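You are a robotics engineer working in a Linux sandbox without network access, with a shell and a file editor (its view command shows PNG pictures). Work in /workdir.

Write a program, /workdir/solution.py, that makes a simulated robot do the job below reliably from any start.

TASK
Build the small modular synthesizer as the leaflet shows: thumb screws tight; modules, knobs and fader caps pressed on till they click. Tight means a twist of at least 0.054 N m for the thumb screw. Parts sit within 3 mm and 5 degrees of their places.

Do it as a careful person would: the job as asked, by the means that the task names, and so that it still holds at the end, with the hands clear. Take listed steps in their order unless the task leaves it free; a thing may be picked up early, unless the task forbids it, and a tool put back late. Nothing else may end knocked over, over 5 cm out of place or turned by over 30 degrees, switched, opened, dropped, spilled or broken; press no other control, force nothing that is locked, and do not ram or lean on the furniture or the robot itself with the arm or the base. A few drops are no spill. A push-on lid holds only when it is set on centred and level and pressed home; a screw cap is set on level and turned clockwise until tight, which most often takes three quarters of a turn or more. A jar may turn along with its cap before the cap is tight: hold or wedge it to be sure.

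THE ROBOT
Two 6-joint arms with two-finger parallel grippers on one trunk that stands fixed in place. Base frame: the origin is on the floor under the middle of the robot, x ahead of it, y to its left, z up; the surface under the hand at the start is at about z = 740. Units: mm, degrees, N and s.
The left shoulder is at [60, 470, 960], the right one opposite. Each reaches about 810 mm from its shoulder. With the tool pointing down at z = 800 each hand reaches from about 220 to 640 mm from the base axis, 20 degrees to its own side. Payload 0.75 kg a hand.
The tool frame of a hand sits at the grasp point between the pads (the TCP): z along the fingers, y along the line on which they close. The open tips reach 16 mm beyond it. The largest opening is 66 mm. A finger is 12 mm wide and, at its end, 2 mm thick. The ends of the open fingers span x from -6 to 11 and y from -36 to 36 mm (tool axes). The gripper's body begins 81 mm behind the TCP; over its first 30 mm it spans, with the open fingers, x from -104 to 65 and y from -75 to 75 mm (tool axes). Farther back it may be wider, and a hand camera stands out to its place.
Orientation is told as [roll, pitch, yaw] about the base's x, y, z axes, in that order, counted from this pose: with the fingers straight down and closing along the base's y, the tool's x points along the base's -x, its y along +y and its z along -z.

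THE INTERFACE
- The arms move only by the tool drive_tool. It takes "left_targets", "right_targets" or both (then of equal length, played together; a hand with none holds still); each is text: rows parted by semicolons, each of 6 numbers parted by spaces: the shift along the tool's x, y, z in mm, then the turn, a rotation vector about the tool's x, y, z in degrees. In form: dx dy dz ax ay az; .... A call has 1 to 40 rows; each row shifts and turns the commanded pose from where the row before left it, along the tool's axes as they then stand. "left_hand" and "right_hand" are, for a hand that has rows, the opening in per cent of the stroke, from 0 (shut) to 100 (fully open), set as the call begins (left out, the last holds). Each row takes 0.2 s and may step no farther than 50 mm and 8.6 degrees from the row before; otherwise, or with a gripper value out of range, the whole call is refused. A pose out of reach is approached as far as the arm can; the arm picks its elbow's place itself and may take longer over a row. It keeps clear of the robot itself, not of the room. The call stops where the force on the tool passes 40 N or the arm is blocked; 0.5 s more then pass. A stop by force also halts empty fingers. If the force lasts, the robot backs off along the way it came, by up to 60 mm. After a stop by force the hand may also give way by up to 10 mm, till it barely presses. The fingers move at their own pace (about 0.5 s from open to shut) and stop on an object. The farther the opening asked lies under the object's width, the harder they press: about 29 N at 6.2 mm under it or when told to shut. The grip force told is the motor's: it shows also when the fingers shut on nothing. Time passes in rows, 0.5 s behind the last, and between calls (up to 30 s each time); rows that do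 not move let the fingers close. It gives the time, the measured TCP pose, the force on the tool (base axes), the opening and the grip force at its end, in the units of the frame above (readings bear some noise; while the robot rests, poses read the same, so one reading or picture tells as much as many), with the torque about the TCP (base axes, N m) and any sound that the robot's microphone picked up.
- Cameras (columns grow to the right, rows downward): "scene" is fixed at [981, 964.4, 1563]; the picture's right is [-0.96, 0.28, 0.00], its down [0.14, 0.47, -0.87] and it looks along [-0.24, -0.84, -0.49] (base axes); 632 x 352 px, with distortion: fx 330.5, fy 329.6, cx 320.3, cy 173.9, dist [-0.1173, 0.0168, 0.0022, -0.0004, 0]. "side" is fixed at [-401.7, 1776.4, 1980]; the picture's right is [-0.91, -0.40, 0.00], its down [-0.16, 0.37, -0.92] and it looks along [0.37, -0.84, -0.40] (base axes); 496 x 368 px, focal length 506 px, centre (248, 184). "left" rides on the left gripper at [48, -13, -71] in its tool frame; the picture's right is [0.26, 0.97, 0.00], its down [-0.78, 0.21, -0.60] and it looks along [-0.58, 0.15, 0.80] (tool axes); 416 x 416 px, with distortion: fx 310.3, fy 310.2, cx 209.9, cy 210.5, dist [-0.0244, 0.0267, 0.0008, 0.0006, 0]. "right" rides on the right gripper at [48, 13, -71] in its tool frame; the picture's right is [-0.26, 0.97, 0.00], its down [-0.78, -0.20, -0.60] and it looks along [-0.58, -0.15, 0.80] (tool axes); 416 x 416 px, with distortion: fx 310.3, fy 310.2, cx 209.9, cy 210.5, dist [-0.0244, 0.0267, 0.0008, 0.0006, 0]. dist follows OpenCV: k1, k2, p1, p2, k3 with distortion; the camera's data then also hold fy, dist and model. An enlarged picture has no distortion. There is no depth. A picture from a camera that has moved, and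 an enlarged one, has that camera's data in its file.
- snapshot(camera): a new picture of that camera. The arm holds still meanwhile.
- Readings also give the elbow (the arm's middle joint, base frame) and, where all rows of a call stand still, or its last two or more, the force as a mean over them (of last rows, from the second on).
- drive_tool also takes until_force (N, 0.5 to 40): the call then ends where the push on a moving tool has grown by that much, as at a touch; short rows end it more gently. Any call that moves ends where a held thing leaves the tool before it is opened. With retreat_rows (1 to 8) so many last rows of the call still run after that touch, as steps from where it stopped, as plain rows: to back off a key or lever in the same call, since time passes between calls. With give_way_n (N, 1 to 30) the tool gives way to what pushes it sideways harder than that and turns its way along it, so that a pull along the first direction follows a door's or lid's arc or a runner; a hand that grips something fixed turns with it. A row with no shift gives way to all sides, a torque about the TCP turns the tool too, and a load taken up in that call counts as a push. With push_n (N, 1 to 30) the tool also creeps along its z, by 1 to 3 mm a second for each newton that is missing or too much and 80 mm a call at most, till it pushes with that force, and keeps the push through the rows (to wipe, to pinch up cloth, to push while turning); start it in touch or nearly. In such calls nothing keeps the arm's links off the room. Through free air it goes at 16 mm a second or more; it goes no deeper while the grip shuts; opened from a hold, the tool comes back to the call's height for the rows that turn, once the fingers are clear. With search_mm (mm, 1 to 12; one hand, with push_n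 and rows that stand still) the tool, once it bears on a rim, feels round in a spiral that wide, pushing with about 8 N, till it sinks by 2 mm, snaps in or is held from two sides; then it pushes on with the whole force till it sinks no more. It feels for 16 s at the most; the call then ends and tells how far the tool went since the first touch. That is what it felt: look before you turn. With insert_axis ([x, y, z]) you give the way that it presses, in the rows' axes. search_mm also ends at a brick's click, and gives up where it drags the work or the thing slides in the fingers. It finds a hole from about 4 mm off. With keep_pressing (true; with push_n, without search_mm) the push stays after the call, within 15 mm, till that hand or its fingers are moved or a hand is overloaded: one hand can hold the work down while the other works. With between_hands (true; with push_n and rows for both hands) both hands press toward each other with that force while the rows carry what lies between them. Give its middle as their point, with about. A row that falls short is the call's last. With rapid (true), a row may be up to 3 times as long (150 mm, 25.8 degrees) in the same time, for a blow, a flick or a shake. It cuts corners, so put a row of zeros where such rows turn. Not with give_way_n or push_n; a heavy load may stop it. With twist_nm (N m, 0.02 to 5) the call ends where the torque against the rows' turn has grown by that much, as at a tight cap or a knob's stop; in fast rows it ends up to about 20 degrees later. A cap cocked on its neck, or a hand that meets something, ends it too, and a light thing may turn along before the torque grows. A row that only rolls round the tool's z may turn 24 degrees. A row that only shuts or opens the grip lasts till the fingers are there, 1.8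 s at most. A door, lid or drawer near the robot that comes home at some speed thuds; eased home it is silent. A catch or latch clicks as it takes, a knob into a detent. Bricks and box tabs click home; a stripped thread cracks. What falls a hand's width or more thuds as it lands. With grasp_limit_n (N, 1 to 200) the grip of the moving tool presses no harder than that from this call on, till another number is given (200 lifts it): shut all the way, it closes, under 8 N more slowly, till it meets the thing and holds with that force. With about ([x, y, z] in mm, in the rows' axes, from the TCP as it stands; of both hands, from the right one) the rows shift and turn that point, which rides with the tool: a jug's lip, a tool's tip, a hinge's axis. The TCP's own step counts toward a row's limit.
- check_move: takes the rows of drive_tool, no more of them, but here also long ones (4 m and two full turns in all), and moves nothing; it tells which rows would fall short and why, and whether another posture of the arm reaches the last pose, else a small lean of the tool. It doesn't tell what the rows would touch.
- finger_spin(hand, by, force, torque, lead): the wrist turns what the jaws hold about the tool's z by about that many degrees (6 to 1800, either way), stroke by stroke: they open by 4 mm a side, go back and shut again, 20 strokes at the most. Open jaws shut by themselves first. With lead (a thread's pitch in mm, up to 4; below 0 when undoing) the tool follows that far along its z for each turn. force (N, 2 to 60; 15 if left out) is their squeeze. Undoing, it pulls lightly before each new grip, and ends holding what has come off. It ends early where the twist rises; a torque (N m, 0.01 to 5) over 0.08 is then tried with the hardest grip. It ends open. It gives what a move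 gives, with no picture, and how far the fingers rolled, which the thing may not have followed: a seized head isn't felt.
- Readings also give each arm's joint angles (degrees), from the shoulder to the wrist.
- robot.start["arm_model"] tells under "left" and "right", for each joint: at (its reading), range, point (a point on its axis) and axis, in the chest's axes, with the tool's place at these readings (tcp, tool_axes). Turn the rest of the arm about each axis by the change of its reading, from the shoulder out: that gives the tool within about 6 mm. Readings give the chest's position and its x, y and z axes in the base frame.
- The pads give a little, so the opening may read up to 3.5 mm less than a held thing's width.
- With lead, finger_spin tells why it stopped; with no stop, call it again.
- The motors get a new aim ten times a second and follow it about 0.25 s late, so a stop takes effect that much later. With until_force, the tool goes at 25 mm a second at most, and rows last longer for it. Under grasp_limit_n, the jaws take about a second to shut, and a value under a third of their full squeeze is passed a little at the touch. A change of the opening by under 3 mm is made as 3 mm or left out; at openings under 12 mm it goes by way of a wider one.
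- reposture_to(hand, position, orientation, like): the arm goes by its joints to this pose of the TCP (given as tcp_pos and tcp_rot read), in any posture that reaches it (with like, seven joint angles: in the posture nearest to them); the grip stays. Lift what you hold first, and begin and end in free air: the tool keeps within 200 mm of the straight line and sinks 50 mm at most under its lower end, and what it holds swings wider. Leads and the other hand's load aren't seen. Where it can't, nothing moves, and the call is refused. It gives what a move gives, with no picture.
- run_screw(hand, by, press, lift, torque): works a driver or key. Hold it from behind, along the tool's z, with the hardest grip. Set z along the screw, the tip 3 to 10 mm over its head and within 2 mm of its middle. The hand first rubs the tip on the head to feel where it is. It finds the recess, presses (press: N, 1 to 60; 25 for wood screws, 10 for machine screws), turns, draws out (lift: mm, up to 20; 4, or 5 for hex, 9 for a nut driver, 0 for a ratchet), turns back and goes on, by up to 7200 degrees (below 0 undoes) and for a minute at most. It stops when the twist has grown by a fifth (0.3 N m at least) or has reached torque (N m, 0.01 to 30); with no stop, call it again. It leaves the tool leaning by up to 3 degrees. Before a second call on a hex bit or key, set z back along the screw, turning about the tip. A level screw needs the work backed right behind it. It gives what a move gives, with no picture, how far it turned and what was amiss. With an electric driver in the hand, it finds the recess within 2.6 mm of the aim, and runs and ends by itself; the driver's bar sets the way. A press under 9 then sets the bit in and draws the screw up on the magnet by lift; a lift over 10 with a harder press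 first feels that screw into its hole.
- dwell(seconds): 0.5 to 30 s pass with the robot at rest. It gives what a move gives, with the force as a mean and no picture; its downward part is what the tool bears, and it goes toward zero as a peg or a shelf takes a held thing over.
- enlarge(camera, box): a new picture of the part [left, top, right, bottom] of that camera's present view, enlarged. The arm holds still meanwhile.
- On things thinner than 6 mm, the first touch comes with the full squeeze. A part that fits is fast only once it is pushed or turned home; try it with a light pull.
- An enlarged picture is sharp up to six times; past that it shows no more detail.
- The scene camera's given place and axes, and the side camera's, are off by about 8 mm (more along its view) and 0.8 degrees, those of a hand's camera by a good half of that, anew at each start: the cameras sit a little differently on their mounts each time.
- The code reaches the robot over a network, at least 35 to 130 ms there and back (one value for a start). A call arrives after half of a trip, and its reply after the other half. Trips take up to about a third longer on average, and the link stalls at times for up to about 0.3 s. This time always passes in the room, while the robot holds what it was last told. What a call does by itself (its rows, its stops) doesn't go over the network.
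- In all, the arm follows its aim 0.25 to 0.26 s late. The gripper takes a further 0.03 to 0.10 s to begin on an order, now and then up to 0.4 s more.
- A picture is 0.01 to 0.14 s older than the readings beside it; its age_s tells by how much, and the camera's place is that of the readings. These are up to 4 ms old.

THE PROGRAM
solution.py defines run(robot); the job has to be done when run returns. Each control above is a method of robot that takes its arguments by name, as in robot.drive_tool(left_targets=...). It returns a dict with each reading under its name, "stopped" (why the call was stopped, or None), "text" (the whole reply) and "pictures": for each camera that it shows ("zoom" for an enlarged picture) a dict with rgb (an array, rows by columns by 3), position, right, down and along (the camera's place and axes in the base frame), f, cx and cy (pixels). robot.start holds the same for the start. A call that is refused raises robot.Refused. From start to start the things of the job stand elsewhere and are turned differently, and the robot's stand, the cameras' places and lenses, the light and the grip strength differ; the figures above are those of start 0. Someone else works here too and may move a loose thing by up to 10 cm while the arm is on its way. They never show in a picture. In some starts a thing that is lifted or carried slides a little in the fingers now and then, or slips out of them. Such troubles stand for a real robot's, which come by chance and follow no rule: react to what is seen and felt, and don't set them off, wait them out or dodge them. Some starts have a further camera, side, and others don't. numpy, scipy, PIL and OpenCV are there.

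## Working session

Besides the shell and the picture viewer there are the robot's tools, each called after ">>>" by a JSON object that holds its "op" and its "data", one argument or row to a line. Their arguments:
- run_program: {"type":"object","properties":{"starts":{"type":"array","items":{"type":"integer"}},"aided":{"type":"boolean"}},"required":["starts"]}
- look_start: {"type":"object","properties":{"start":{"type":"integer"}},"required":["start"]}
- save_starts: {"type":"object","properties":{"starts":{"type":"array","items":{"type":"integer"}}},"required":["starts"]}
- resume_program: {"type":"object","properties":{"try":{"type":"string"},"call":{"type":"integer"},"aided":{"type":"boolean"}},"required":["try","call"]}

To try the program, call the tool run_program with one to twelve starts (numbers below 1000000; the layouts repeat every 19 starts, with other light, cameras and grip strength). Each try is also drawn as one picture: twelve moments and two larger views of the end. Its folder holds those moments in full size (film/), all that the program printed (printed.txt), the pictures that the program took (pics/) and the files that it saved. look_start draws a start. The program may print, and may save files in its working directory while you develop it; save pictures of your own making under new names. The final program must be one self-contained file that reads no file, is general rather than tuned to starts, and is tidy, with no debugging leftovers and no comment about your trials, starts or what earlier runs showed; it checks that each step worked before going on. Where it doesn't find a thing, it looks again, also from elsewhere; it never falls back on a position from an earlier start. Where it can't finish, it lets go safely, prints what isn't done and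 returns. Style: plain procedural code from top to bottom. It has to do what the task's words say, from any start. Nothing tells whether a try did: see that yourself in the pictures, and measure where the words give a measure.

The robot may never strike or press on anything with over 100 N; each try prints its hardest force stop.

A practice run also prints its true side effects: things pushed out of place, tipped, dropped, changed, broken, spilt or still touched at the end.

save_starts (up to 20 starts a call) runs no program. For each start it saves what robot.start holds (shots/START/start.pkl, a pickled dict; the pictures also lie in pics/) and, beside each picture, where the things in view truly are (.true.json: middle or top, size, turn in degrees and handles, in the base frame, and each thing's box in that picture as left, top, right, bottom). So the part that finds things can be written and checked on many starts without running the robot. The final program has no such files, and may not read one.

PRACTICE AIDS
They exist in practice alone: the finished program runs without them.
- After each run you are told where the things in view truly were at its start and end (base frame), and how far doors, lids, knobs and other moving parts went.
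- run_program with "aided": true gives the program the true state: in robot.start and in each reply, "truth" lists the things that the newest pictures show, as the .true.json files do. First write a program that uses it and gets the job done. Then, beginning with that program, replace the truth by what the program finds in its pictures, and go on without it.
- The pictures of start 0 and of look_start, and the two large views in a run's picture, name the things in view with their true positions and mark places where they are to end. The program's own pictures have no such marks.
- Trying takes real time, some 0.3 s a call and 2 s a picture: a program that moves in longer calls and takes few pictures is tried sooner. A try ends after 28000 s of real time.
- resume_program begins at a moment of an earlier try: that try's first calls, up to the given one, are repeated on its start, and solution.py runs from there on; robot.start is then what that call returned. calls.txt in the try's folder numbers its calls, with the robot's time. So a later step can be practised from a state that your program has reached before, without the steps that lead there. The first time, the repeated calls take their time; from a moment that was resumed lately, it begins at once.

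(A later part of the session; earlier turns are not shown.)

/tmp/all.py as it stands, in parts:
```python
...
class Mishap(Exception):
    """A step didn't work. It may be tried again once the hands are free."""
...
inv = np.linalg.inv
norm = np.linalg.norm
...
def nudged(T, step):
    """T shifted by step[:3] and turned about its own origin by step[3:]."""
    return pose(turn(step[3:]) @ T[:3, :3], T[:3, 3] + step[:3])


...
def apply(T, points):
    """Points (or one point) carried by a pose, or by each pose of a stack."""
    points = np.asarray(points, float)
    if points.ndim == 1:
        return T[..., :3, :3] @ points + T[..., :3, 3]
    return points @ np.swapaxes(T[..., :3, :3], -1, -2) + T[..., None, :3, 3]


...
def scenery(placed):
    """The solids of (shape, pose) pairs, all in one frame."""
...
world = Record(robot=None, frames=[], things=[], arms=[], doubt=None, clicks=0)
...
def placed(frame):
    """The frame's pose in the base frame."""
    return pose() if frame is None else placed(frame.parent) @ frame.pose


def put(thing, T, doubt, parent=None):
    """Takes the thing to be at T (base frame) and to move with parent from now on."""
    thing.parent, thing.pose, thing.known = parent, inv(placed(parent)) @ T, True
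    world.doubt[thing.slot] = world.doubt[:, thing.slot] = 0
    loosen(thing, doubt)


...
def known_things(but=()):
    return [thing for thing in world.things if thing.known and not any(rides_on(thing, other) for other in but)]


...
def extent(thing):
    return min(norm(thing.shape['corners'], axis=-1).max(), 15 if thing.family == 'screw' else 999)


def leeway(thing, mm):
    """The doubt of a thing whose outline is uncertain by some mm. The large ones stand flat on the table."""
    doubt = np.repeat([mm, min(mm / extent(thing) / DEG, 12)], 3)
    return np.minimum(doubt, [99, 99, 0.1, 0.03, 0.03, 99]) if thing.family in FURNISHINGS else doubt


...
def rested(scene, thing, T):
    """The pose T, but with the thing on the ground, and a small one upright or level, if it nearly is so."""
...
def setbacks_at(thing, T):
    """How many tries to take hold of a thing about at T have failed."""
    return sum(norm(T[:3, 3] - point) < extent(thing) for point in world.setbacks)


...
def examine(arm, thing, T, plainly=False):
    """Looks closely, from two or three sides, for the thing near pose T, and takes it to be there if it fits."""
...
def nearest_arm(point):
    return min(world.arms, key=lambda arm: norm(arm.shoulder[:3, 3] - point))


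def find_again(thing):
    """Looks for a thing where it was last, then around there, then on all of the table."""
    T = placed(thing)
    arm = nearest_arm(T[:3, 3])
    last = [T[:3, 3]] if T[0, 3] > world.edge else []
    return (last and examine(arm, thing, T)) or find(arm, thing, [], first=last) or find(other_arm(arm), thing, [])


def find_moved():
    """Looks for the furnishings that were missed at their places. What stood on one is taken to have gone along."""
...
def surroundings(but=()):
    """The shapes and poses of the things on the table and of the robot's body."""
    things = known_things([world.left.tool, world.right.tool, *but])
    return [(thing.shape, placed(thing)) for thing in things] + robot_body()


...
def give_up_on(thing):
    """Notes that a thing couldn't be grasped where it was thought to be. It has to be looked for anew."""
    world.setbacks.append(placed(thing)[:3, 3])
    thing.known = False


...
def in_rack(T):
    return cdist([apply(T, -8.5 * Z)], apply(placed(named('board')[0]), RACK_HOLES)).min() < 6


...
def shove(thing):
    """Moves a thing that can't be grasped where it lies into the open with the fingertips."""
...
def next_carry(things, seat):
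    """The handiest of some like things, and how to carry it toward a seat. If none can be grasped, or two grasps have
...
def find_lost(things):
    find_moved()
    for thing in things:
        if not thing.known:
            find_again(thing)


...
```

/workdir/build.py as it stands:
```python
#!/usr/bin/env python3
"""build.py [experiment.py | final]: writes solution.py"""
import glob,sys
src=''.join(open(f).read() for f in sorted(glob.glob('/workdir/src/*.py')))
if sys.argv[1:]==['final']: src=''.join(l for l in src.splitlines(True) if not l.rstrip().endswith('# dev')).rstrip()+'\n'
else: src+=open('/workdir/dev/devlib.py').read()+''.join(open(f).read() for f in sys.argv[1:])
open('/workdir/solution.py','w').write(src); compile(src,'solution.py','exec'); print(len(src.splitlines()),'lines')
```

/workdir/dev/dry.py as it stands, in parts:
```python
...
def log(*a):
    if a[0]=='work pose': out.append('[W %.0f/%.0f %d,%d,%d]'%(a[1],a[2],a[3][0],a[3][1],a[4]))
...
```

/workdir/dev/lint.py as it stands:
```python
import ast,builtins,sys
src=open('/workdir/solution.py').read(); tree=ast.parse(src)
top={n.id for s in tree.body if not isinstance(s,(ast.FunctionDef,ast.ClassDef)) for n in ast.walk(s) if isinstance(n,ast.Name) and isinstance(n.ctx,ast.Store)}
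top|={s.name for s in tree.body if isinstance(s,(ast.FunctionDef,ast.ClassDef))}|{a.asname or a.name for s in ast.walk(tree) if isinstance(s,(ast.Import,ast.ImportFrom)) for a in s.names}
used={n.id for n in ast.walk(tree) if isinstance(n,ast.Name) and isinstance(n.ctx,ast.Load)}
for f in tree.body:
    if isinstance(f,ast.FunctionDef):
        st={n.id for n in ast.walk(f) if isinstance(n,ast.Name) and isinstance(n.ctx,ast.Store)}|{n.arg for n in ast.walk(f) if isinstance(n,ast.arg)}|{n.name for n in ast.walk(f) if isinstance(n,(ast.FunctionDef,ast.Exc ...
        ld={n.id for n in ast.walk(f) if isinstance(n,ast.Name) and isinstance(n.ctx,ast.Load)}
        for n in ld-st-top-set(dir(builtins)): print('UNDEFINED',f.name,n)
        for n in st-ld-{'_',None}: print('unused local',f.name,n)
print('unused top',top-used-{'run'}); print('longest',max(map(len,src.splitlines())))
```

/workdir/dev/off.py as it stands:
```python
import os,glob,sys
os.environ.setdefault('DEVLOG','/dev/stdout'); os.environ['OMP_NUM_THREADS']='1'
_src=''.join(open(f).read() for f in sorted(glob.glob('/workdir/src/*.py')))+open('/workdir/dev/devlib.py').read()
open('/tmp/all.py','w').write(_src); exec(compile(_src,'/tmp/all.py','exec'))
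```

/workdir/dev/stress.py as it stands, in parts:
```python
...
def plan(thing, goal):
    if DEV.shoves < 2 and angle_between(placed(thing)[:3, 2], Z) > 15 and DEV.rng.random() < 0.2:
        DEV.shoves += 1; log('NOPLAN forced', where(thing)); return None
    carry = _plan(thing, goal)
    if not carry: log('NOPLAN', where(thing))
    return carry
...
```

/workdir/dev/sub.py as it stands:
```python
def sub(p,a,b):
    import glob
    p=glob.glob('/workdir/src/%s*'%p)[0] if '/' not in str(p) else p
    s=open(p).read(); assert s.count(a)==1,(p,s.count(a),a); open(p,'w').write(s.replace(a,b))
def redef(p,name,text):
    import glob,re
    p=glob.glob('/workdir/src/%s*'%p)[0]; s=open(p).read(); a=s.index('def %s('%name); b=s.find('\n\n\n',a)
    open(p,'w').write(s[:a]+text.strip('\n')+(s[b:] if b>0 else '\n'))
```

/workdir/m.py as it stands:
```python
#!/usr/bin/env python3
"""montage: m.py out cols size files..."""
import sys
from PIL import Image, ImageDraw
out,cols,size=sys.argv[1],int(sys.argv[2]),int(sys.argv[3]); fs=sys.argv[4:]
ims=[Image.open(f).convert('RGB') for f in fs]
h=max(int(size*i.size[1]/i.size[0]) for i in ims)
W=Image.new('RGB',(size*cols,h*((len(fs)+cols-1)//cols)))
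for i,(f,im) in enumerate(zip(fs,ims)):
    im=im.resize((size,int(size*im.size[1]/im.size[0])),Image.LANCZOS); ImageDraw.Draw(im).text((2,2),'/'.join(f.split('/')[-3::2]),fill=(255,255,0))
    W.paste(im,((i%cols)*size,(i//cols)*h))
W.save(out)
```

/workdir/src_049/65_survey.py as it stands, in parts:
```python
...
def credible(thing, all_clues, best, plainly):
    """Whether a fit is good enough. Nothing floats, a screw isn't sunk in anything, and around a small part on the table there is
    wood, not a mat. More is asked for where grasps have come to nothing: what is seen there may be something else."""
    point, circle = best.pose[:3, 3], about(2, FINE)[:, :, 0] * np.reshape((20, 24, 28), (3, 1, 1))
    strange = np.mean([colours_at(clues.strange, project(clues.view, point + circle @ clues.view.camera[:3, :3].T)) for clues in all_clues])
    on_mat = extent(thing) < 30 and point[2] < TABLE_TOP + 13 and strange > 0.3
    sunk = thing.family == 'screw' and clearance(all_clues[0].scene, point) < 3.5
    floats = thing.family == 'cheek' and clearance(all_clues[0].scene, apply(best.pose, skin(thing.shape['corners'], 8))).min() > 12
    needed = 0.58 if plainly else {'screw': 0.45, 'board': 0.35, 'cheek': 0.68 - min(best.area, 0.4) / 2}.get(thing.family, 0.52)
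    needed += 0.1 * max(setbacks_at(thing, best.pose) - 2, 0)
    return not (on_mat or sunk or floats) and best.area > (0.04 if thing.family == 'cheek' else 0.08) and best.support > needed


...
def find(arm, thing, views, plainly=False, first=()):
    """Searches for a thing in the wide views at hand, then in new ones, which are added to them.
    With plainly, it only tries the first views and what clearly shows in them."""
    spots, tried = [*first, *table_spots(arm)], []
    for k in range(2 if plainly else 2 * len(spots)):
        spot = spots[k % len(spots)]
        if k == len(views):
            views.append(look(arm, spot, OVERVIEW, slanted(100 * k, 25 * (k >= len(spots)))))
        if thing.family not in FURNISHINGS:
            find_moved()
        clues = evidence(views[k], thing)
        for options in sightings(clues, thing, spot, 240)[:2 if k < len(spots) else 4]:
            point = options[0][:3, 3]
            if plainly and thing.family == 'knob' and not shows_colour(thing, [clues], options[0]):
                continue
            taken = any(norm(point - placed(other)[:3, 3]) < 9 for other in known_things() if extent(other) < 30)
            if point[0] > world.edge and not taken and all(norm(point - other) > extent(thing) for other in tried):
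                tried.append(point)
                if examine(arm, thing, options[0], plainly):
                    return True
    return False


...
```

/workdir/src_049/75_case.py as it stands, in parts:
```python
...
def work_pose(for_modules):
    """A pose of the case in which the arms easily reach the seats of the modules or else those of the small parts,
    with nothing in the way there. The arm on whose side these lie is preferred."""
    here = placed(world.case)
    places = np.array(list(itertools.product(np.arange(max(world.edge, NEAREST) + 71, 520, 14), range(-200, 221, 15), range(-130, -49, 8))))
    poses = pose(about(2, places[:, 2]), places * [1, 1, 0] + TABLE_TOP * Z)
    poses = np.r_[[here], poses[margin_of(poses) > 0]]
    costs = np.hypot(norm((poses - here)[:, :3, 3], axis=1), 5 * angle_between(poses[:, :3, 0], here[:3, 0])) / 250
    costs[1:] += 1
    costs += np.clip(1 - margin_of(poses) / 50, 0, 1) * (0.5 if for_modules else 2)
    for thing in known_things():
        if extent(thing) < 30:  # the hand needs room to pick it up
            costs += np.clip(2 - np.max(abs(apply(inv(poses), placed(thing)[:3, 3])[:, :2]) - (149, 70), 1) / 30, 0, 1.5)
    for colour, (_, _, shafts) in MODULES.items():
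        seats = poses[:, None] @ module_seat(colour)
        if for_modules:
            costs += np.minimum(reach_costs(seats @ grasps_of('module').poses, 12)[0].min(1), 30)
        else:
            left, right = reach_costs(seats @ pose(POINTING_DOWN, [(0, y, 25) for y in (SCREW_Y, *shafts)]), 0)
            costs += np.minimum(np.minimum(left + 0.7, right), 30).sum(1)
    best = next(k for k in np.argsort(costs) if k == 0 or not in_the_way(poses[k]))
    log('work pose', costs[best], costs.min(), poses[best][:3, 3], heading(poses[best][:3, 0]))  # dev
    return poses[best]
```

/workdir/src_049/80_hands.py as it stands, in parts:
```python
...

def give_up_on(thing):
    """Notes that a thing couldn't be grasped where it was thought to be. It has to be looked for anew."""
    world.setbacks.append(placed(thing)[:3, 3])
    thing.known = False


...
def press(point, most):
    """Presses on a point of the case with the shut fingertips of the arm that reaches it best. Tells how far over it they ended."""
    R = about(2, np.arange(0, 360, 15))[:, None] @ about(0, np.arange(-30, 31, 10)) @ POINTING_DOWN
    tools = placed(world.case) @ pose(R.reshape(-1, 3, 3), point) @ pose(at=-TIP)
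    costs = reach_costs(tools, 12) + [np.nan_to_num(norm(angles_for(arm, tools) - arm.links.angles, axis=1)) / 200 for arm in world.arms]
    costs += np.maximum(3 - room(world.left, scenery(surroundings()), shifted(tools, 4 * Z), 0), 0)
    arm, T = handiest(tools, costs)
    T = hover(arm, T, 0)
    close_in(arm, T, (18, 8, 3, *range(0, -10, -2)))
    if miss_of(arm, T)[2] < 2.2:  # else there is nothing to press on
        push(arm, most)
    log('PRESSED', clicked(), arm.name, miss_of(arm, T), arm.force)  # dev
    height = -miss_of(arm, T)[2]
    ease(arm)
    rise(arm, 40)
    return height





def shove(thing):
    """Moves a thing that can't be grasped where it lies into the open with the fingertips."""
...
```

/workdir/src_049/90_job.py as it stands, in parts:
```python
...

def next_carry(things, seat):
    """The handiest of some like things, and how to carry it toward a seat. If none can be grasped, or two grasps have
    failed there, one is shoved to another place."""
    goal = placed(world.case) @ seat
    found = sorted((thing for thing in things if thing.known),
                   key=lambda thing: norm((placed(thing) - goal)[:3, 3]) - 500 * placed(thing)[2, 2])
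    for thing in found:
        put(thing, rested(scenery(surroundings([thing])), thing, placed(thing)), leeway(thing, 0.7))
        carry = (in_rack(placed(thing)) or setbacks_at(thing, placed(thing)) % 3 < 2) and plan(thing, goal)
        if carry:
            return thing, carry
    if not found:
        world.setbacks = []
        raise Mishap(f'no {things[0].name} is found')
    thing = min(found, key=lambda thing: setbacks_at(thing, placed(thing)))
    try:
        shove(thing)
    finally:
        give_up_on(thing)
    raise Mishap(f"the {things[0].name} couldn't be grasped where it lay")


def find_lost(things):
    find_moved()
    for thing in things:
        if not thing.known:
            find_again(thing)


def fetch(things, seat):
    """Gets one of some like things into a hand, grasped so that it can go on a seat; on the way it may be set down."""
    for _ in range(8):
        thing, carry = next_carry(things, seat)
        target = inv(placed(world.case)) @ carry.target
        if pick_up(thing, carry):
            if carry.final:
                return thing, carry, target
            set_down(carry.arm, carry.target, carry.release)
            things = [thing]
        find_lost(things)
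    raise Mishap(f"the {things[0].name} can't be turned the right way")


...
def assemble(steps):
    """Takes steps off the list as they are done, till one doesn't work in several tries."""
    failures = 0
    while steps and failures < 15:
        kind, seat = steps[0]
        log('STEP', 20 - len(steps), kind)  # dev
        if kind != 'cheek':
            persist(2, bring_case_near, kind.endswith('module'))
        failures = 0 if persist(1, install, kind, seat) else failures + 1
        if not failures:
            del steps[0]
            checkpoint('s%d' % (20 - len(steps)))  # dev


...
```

```bash
cd /workdir && sed -n 1,110p dev/devlib.py | cut -c1-200; ls runs/049_start196 | grep -v "^v\|^f" | head -40; ls runs/049_start196 | grep "^[vf]\(29[2-9]\|30[0-1]\|325\)"
```

```text
# ---------------------------------------------------------------- dev only
import pickle, time, os
np.set_printoptions(precision=2, suppress=True, linewidth=220)
LOG = open(os.environ.get('DEVLOG', 'log.txt'), 'a')
DEV = Record(n=0, t=0, calls=0, truth=[], reply=None, save=True)
def log(*a): print('%6.1f' % DEV.t, *a, file=LOG, flush=True)
def log_reply(arm, r, aim, rows):
    DEV.t = r['time']; DEV.reply = r
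    extra = [l for l in r['text'].split('\n') if not l.startswith(('left_', 'right_', 'time', 'stops so', 'chest', 'head', 'left joints', 'right joints'))]
    log('   .', arm.name[0], rows, apply(placed(arm.tool), TIP).round(1), 'lag', (aim - arm.links.angles), 'F', arm.force.round(0), 'w', arm.width, r[arm.name + '_grip_force'], *extra)
def draw(view, text=''):
    im = cv2.resize(np.clip(view.rgb, 0, 255).astype(np.uint8), (624, 624), interpolation=cv2.INTER_CUBIC)[..., ::-1].copy(); z = 624 / view.size[0]
    if hasattr(view, 'edges'):
        for u, f in zip(project(view, view.edges.point) * 0 + view.edges.pixel, view.found):
            cv2.circle(im, tuple(np.round(((u + .5) * z - .5) * 16).astype(int)), 14, (0, 255, 0) if f else (255, 0, 255), -1, cv2.LINE_AA, 4)
    cv2.putText(im, text, (4, 616), 0, .6, (0, 255, 255), 1, cv2.LINE_AA)
    return im
def where(t):
    T = placed(t); return '%s %s yaw %.1f tilt %.1f' % (t.name, T[:3, 3].round(1), heading(T[:3, 0]), angle_between(T[:3, 2], Z))
class Recorder:
    def __init__(s, robot):
        s.robot, s.start, s.Refused, s.f = robot, robot.start, robot.Refused, open('calls.pkl', 'wb'); pickle.dump(robot.start, s.f)
    def __getattr__(s, name):
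        def call(**kw):
            r = getattr(s.robot, name)(**kw); DEV.calls += 1
            pics = {k: {**p, 'rgb': cv2.imencode('.png', p['rgb'])[1]} for k, p in (r.get('pictures') or {}).items()}
            pickle.dump((name, kw, {**r, 'pictures': pics}), s.f); s.f.flush()
            if r.get('truth'): DEV.truth = r['truth']
            return r
        return call


NAMES = {'small synthesizer case': 'case', 'walnut cheek': 'cheek', 'oscillator module': 'red module', 'filter module': 'blue module', 'envelope module': 'yellow module',
         'mixer module': 'green module', 'output module': 'white module', 'thumb screw': 'screw', 'red topped knob': 'red knob', 'blue topped knob': 'blue knob',
         'yellow topped knob': 'yellow knob', 'white topped knob': 'white knob', 'green fader cap': 'cap'}
def load_calls(path):
    f = open(path + '/calls.pkl', 'rb'); start = pickle.load(f); calls = []
    while True:
        try: name, kw, r = pickle.load(f)
        except Exception: break
        calls.append((name, kw, r))
    return start, calls
def decoded(p): return {**p, 'rgb': cv2.imdecode(p['rgb'], 1)}
def true_pose(t):
    kind = NAMES.get(t['name'], {'module holder': 'holder', 'knob board': 'board'}.get(t['name']))
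    if kind is None or t['tilt'] > 1: return kind, None
    dz = {'case': -22, 'holder': -17, 'module': 3, 'screw': 6.5, 'board': -10.5}.get(kind.split()[-1], 0)
    return kind, pose(about(2, t['yaw']), np.add(t['centre'], dz * Z))
def sheet(ims, path, cols=3):
    ims = ims + [ims[0] * 0] * (-len(ims) % cols)
    cv2.imwrite(path, np.vstack([np.hstack(ims[i:i + cols]) for i in range(0, len(ims), cols)]))
def wire(im, view, thing, T, colour, text=''):
    z = im.shape[1] / view.size[0]
    for c in thing.shape['corners'][:4 if thing.family in ('module', 'case', 'board') else 3]:
        u = (project(view, apply(T, c)) + .5) * z - .5
        for a, b in BLOCK_EDGES: cv2.line(im, tuple(np.clip(u[a] * 8, -1e6, 1e6).astype(int)), tuple(np.clip(u[b] * 8, -1e6, 1e6).astype(int)), colour, 1, cv2.LINE_AA, 3)
    cv2.putText(im, text, tuple(np.clip(project(view, T[:3, 3]) * z + 10, -1e4, 1e4).astype(int)), 0, .5, (255, 255, 255), 1, cv2.LINE_AA)
def colour_stats(v, stats, but=()):
    likeness(v); sc = scene_of(known_things(but)); px = grid(np.arange(0, v.size[0], 2), np.arange(0, v.size[1], 2)); _, first, facing = rendered(v, sc, px)
    paint = sc['paint'][first]; seen = colours_at(v.rgb, px)
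    for k, n in enumerate(PAINTS):
        for up in (0, 1):
            m = cv2.erode(np.uint8((paint == k) & ((facing[..., 2] > .7) == up)), np.ones((3, 3))) > 0
            if m.sum() > 8: stats.setdefault((n, up), []).append(np.median(np.log(seen[m] + 12) - v.tint, 0))
def show_stats(stats):
    for (n, up), a in sorted(stats.items()):
        a = np.array(a); g = a - np.log(np.add(PAINT[n], 12)); l = g.mean(1); c = g - l[:, None]
        print('%-7s' % n, 'top ' if up else 'side', '%3d' % len(a), (np.exp(np.median(a, 0)) - 12).round(0), 'light', np.percentile(l, [3, 50, 97]), 'chroma', np.median(c, 0), 'sd', c.std(0))
def log_view(view, text=''):
    DEV.n += 1
    log('view', DEV.n, text, ' '.join('%s:%.2f' % (t.name.replace(' ', '_'), t.support) for t in known_things() if t.support is not None))
    if DEV.save: cv2.imwrite('v%03d.jpg' % DEV.n, draw(view, '%d %s' % (DEV.n, text)))
def log_fits(thing, all_clues, fits):
    log('fits', thing.name, ' | '.join('s%.2f a%.2f %s tilt %.0f hz %.0f hx %.0f' % (f.support, f.area, f.pose[:3, 3].round(0), angle_between(f.pose[:3, 2], Z), heading(f.pose[:3, 2]), heading(f.pose[
    if DEV.save:
        saved = belief(); ims = []; put(thing, fits[0].pose, 0)
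        for c in all_clues: fit(c.view, [thing]); ims.append(draw(c.view, thing.name))
        restore(saved); thing.known = False; DEV.n += 1; cv2.imwrite('f%03d.jpg' % DEV.n, np.hstack(ims[-2:]))
def log_plan(thing, ends, cost, checks):
    log('plan', where(thing), 'cost %.1f checks %d' % (cost, checks), ' > '.join('%s %s lean %.0f/%.0f op %.0f' % (e.arm.name[0], e.target[:3, 3].round(), angle_between(e.tool[:3, 2], -Z), np.arcsin(e
def checkpoint(tag):
    robot, world.robot = world.robot, None
    pickle.dump((world, DEV.n), open('cp_%s.pkl' % tag, 'wb')); world.robot = robot; log('CHECKPOINT', tag, 'call', DEV.calls)
def from_checkpoint(path, robot):
    w, DEV.n = pickle.load(open(path, 'rb')) if isinstance(path, str) else pickle.loads(path); vars(world).update(vars(w)); world.robot = robot
    vars(world).setdefault('work_poses', {}); vars(world).setdefault('setbacks', []); vars(world).setdefault('edge', 250)
    for t in world.things:
        if t.name.startswith('finger'): t.name, t.family = t.family + ' finger', 'finger'
        t.shape = SHAPES[t.name]; vars(t).setdefault('missed', False); vars(t).setdefault('turns', 0); vars(t).setdefault('seat', None)
        if vars(t).pop('fitted', False): t.seat, t.known = inv(placed(world.case)) @ placed(t), False
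        if t.seat is not None: world.case.shape = joined(world.case.shape, t.shape, t.seat[:3, 3])
    world.clicks = min(getattr(world, 'clicks', 0), 0)
    for t in world.things: vars(t).setdefault('presses', 0)
    for a in world.arms:
        a.failures = []
        if not hasattr(a, 'lens'): a.lens = load_calls(os.path.dirname(path))[0]['pictures'][a.name]
def resume(run, tag, robot):
    from_checkpoint('/workdir/runs/%s/cp_%s.pkl' % (run, tag), Recorder(robot)); take_readings(robot.start)
def log_watch(arm, thing, view):
    log_view(view, 'watch'); H = inv(placed(arm.tool)) @ placed(thing); log('      ', where(thing), 'in tool', H[:3, 3] - TIP, H[:3, 2])
def recorded_views(run, tag, first=0, last=9999):
    """All pictures of a run as frozen views, with the calibration of a checkpoint: (call, time, view)"""
    start, calls = load_calls('/workdir/runs/' + run); from_checkpoint('/workdir/runs/%s/cp_%s.pkl' % (run, tag), None); out = []; t = 0
    for k, (name, kw, r) in enumerate(calls[:last]):
        if 'left_tcp_pos' in r and name != 'snapshot' and name != 'enlarge': take_readings(r); t = r['time']
        elif k >= first: out.append((k, t, frozen(view_of(getattr(world, kw['camera']), decoded(list(r['pictures'].values())[0])))))
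    return out
calls.pkl
calls.txt
cp_s1.pkl
cp_s10.pkl
cp_s11.pkl
cp_s2.pkl
cp_s3.pkl
cp_s4.pkl
cp_s5.pkl
cp_s6.pkl
cp_s7.pkl
cp_s8.pkl
cp_s9.pkl
cp_survey.pkl
log.txt
pics
printed.txt
solution.py
f295.jpg
f298.jpg
v292.jpg
v293.jpg
v294.jpg
v296.jpg
v297.jpg
v299.jpg
v300.jpg
v301.jpg
v325.jpg
```

```bash
cd /workdir && R=runs/049_start196; python3 m.py /tmp/a.png 3 520 $R/v292.jpg $R/v299.jpg $R/v300.jpg $R/v325.jpg $R/v293.jpg $R/v294.jpg
```

```text
(no output)
```

View /tmp/a.png

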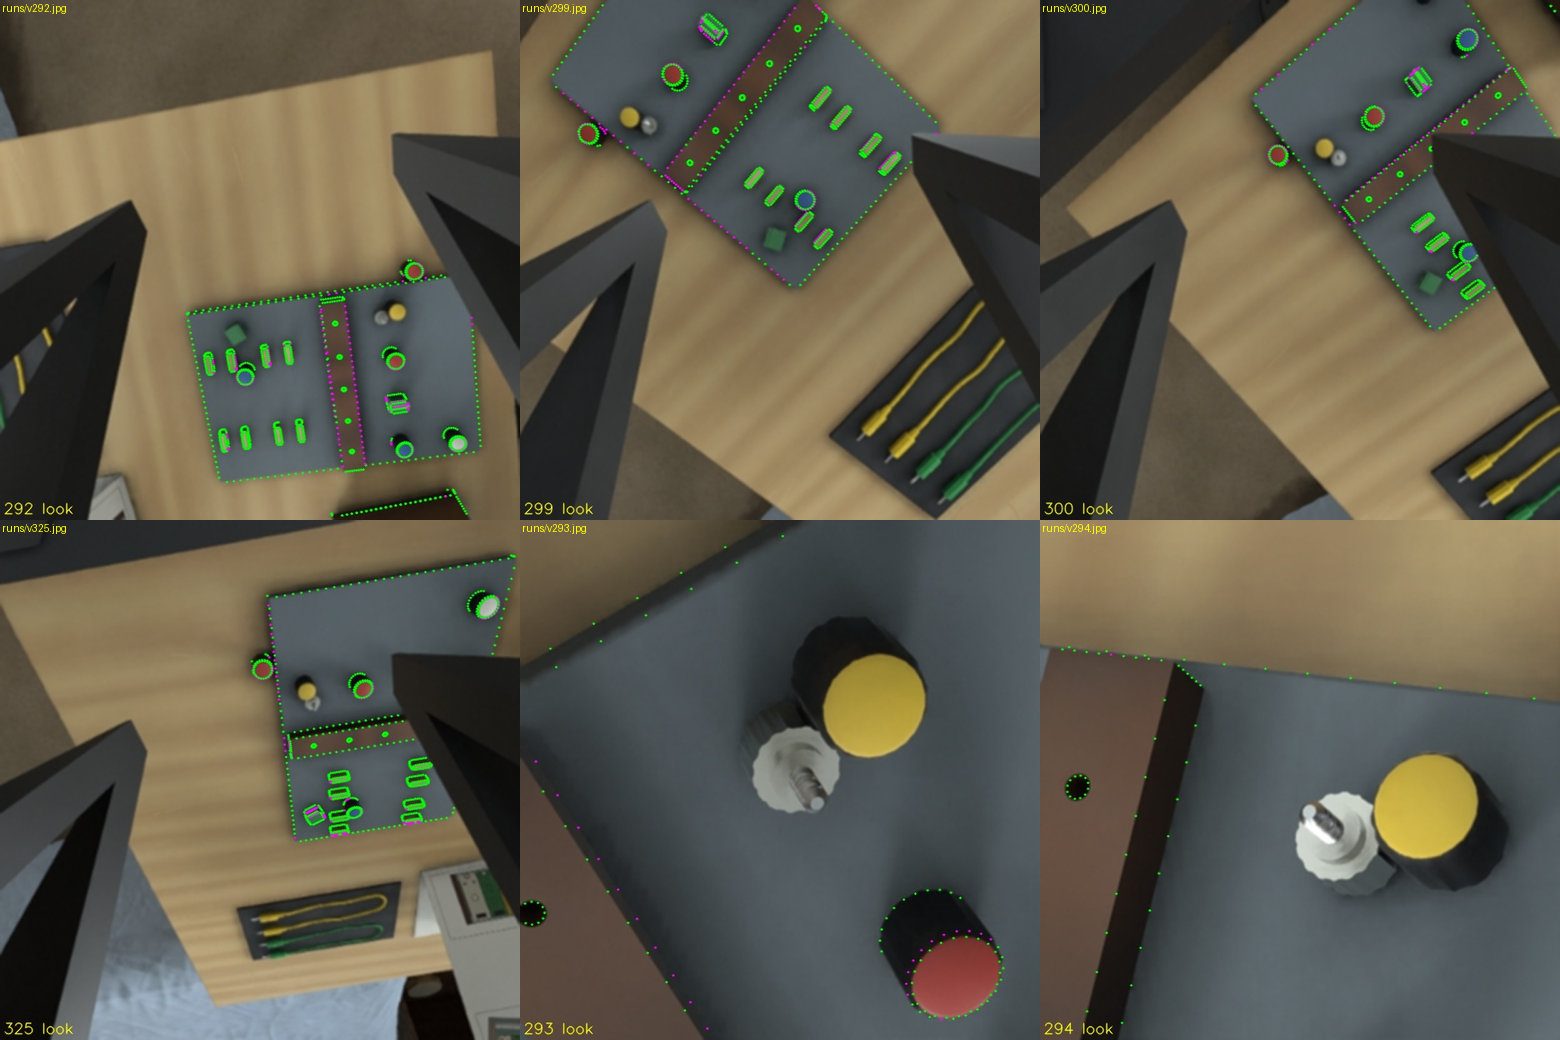

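```bash
cd /workdir && grep -n "missed" src/*.py | cut -c1-170; sed -n '/^def poorly_seen/,$p' src/40_vision.py
```

```text
src/30_frames.py:19:                      support=None, missed=False, seat=None, turns=0, presses=0)
src/40_vision.py:224:    """Fits all known things. One that doesn't match may have been nudged; if not, it is left out and noted as missed."""
src/40_vision.py:239:            thing.missed = thing.support < 0.38
src/40_vision.py:256:    thing.missed &= not better
src/65_survey.py:155:    thing.known, thing.missed = False, False
src/65_survey.py:215:    """Looks for the furnishings that were missed at their places. What stood on one is taken to have gone along."""
src/65_survey.py:216:    for base in [thing for thing in world.things if thing.family in FURNISHINGS and thing.missed]:
src/65_survey.py:226:        base.known, base.missed = True, base is world.case and not found
src/65_survey.py:227:    if world.case.missed:
src/80_hands.py:17:    return not thing.missed
src/80_hands.py:140:        if not parent.missed:
src/80_hands.py:151:        doubts += not check_hold(arm, 0.6) or parent.missed
def poorly_seen(things, limit=0.5):
    return [thing for thing in things if thing.support is not None and thing.support < limit]


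def observe(view):
    """Fits all known things. One that doesn't match may have been nudged; if not, it is left out and noted as missed."""
    saved, things = belief(), landmarks()
    fit(view, things)
    doubted, missing = poorly_seen(things), []
    for _ in range(2 if doubted else 0):
        restore(saved)
        for thing in doubted:
            if thing not in missing:
                loosen(thing, (2, 0.3, 2, 1, 6, 1) if is_held(thing) else np.minimum(leeway(thing, 3), (3, 3, 0.3, 0.5, 0.5, 3)))
        fit(view, [thing for thing in things if thing not in missing])
        missing = poorly_seen(doubted, 0.6)
        if not missing:
            break
    for thing in things:
        if thing.support is not None:
            thing.missed = thing.support < 0.38


def refit(view, thing):
    """Tries whether a thing fits far better some mm away on its ground, or slid or swung between the fingers that hold it."""
    saved, T, marks, held = belief(), thing.pose, thing.marks, is_held(thing)
    doubt = (1.5, 0.3, 1.5, 1, 6, 1) if held else leeway(thing, 1.5) * [1, 1, 0.2, 0.2, 0.2, 1]
    starts = [shifted(T, a * X + b * (Z if held else Y)) for a, b in itertools.product(range(-10, 11, 5), repeat=2)]
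    starts += [pose(about(1, swing), PADS) @ shifted(T, -PADS) for swing in (-50, -35, -20, 20, 35, 50) if held]
    fits = [(max(thing.support + 0.2, 0.6), False, saved)]
    for start in starts:
        restore(saved)
        put(thing, placed(thing.parent) @ start, doubt, thing.parent)
        fit(view, [thing])
        fits.append(((thing.support or 0) * min(thing.marks / (0.8 * marks), 1) - norm((thing.pose - T)[:3, 3]) / 200, True, belief()))
    _, better, best = max(fits, key=lambda one: one[0])
    restore(best)
    thing.missed &= not better
    log('REFIT', thing.name, better, round(_, 2), step_between(T, thing.pose))  # dev
```

```bash
cd /workdir && cat dev/sub.py && python3 - <<'E'
exec(open('dev/sub.py').read())
sub('30', "seat=None, turns=0, presses=0)", "seat=None, turns=0, presses=0, fumbles=0)")
sub('65', "    needed += 0.1 * max(setbacks_at(thing, best.pose) - 2, 0)\n", "    needed += 0.1 * (setbacks_at(thing, best.pose) > 3)\n")
sub('65', "for other in known_things() if extent(other) < 30)", "for other in known_things() if extent(other) < 30 and not other.missed)")
sub('75', "            costs += np.clip(2 - np.max(abs(apply(inv(poses), placed(thing)[:3, 3])[:, :2]) - (149, 70), 1) / 30, 0, 1.5)\n",
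 "            gaps = np.max(abs(apply(inv(poses), placed(thing)[:3, 3])[:, :2]) - (149, 70), 1)\n"
 "            costs += np.clip(2 - gaps / 30, 0, 1.5) * (1 + 3 * setbacks_at(thing, placed(thing)))\n")
sub('80', "        give_up_on(thing)\n        raise Mishap(f'the grasp", "        thing.fumbles += 1\n        give_up_on(thing)\n        raise Mishap(f'the grasp")
sub('80', "    return height\n\n\n\n\n\ndef shove", "    return height\n\n\ndef shove")
redef('90', 'next_carry', '''def next_carry(things, seat):
    """The handiest of some like things, and how to carry it toward a seat. If none can be grasped, or two grasps have
    failed, one is shoved to another place, and the case may have to make room for it."""
    goal = placed(world.case) @ seat
    found = sorted((thing for thing in things if thing.known),
                   key=lambda thing: norm((placed(thing) - goal)[:3, 3]) - 500 * placed(thing)[2, 2])
    for thing in found:
        put(thing, rested(scenery(surroundings([thing])), thing, placed(thing)), leeway(thing, 0.7))
        carry = (in_rack(placed(thing)) or thing.fumbles < 2) and plan(thing, goal)
        if carry:
            return thing, carry
    if not found:
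        world.setbacks = []
        raise Mishap(f'no {things[0].name} is found')
    thing = min(found, key=lambda thing: setbacks_at(thing, placed(thing)))
    thing.fumbles, world.work_poses = 0, {}
    try:
        shove(thing)
    finally:
        give_up_on(thing)
    raise Mishap(f"the {things[0].name} couldn't be grasped where it lay")
''')
redef('90', 'find_lost', '''def find_lost(things):
    """Looks for those of some things that aren't known, and anew at small parts beside them that seem to have been nudged."""
    find_moved()
    for thing in things:
        if not thing.known:
            find_again(thing)
    for other in known_things(things):
        point = placed(other)[:3, 3]
        if other.missed and extent(other) < 30 and any(thing.known and norm(placed(thing)[:3, 3] - point) < 45 for thing in things):
            examine(nearest_arm(point), other, placed(other))
''')
sub('90', "            things = [thing]\n", "            things, thing.fumbles = [thing], 0 if thing.known else thing.fumbles + 1\n")
sub('90', "failures < 15", "failures < 20")
E
sed -i "s/vars(t).setdefault('presses', 0)/vars(t).setdefault('presses', 0); vars(t).setdefault('fumbles', 0)/" dev/devlib.py
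python3 build.py final && python3 dev/lint.py; cat dev/stress.py; cat dev/dry.py | head -30
```

```text
def sub(p,a,b):
    import glob
    p=glob.glob('/workdir/src/%s*'%p)[0] if '/' not in str(p) else p
    s=open(p).read(); assert s.count(a)==1,(p,s.count(a),a); open(p,'w').write(s.replace(a,b))
def redef(p,name,text):
    import glob,re
    p=glob.glob('/workdir/src/%s*'%p)[0]; s=open(p).read(); a=s.index('def %s('%name); b=s.find('\n\n\n',a)
    open(p,'w').write(s[:a]+text.strip('\n')+(s[b:] if b>0 else '\n'))
2240 lines
unused top set()
longest 140
_pick_up, _plan, _install = pick_up, plan, install
def pick_up(thing, carry):
    done = _pick_up(thing, carry)
    if done and DEV.drops < 7 and DEV.rng.random() < (0.3 if extent(thing) > 30 else 0.15):
        arm = carry.arm; DEV.drops += 1
        if DEV.rng.random() < 0.25:
            T = shifted(carry.target @ inv(thing.pose), 45 * Z); q = angles_for(arm, T); share = DEV.rng.uniform(0.1, 0.7)
            travel(arm, tool_at(arm, raised(arm, arm.links.angles + share * (q - arm.links.angles), SAFE_HEIGHT - 20)))
        log('DROP', where(thing))
        set_grip(arm, arm.width + 8); set_grip(arm, 0)
        raise Mishap('dropped')
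    return done
def plan(thing, goal):
    if DEV.shoves < 2 and angle_between(placed(thing)[:3, 2], Z) > 15 and DEV.rng.random() < 0.2:
        DEV.shoves += 1; log('NOPLAN forced', where(thing)); return None
    carry = _plan(thing, goal)
    if not carry: log('NOPLAN', where(thing))
    return carry
class TimeUp(BaseException): pass
def install(kind, seat):
    if DEV.t > 4200: raise TimeUp
    _install(kind, seat)
_run = run
def run(robot):
    import traceback
    key = list(robot.start['left_tcp_pos']); DEV.drops = DEV.shoves = 0
    DEV.rng = np.random.default_rng(int(abs(key[0] * 1000 + key[1] * 10)))
    try: _run(Recorder(robot))
    except TimeUp: print('TIME UP'); log('TIME UP')
    except Exception: log('CRASH', traceback.format_exc()); raise
import os; os.environ['DEVLOG']='/dev/null'
exec(open('/workdir/dev/off.py').read())
last={}
def log_plan(thing,ends,cost,checks): last['cost']=cost
def log(*a):
    if a[0]=='work pose': out.append('[W %.0f/%.0f %d,%d,%d]'%(a[1],a[2],a[3][0],a[3][1],a[4]))
for run in sys.argv[1:]:
    from_checkpoint(f'/workdir/runs/{run}/cp_survey.pkl',None); out=[]; case=world.case; t0=time.time(); done=set()
    for kind,seat in leaflet_steps():
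        m=kind.endswith('module')
        if kind!='cheek' and m not in done: done.add(m); put(case,work_pose(m),0)
        things=[t for t in named(kind) if t.seat is None and t.known]; goal=placed(case)@seat; s=kind.split()[-1][:2]+':'
        things.sort(key=lambda thing: norm((placed(thing) - goal)[:3, 3]) - 500 * placed(thing)[2, 2])
        for thing in things:
            for k in range(5):
                put(thing, rested(scenery(surroundings([thing])), thing, placed(thing)), 0)
                c=plan(thing,goal)
                if not c: s+='X'; break
                s+=('%.0f'%last['cost'] if k==0 else '')+c.arm.name[0]+"s"*int(c.width==3); put(thing,c.target,0)
                if c.final: break
            if c: break
        else: s+='!!'+where(thing)
        out.append(s); put(thing,goal,0,case); thing.seat=seat; thing.known=False; case.shape=joined(case.shape,thing.shape,seat[:3,3])
    print(run,'L',int(run.split('start')[1])%19,' '.join(out),'%.0fs'%(time.time()-t0),flush=True)
```

```bash
cd /workdir && timeout 500 python3 dev/dry.py 049_start202 049_start196 && cp solution.py final_050.py && cp -r src src_050; grep -c "# dev\|log(" solution.py
```

```text
049_start202 L 12 ch:0r ch:2rl [W 2/2 336,115,-90] mo:0l mo:0l mo:0l mo:0l mo:0l [W 6/4 336,25,-82] sc:1r sc:0r sc:10rrr sc:6rr sc:8rrr kn:3r kn:1r kn:1r kn:0r kn:0r kn:7rrr ca:0r ca:6rrr 33s
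049_start196 L 6 ch:0r ch:2rl [W 2/1 350,115,-90] mo:0l mo:0l mo:0l mo:0l mo:0l [W 8/8 336,85,-82] sc:5r sc:1r sc:0r sc:10rrr sc:7rr kn:3rl kn:3rl kn:3l kn:2r kn:1r kn:0r ca:0r ca:7rrr 46s
10
```

```bash
cd /workdir && grep -n "# dev\|log(" solution.py | cut -c1-120
```

```text
507:    scene, seen = scene_of(known_things(), view), np.log(view.rgb + 12)
512:    tints, tint = (colours_at(seen, pixels) - np.log(PAINT_RGB[paint] + 12))[lit], np.zeros(3)
519:        expected = np.minimum(np.log(np.add(rgb, 12)) + tint, np.log(267))
578:             & (norm(np.log(colours[1] / colours[0]), axis=1) > 0.3))
592:    change = np.log(edges.beyond / edges.behind)
642:    plainness = np.minimum(norm(np.log(edges.beyond / edges.behind), axis=1), 1)
1045:        grey = np.log(view.rgb.mean(-1) + 25)
1316:            light = np.log(colours_at(view.rgb, pixels).mean(-1) + 12).min(1)
1433:        scene, light = scene_of(known_things(), view), np.log(cv2.blur(view.rgb.mean(-1), (3, 3)) + 12)
1456:            change = np.subtract(*(colours_at(np.log(cv2.blur(view.rgb, (3, 3)) + 12), side) for side in pixels))
```

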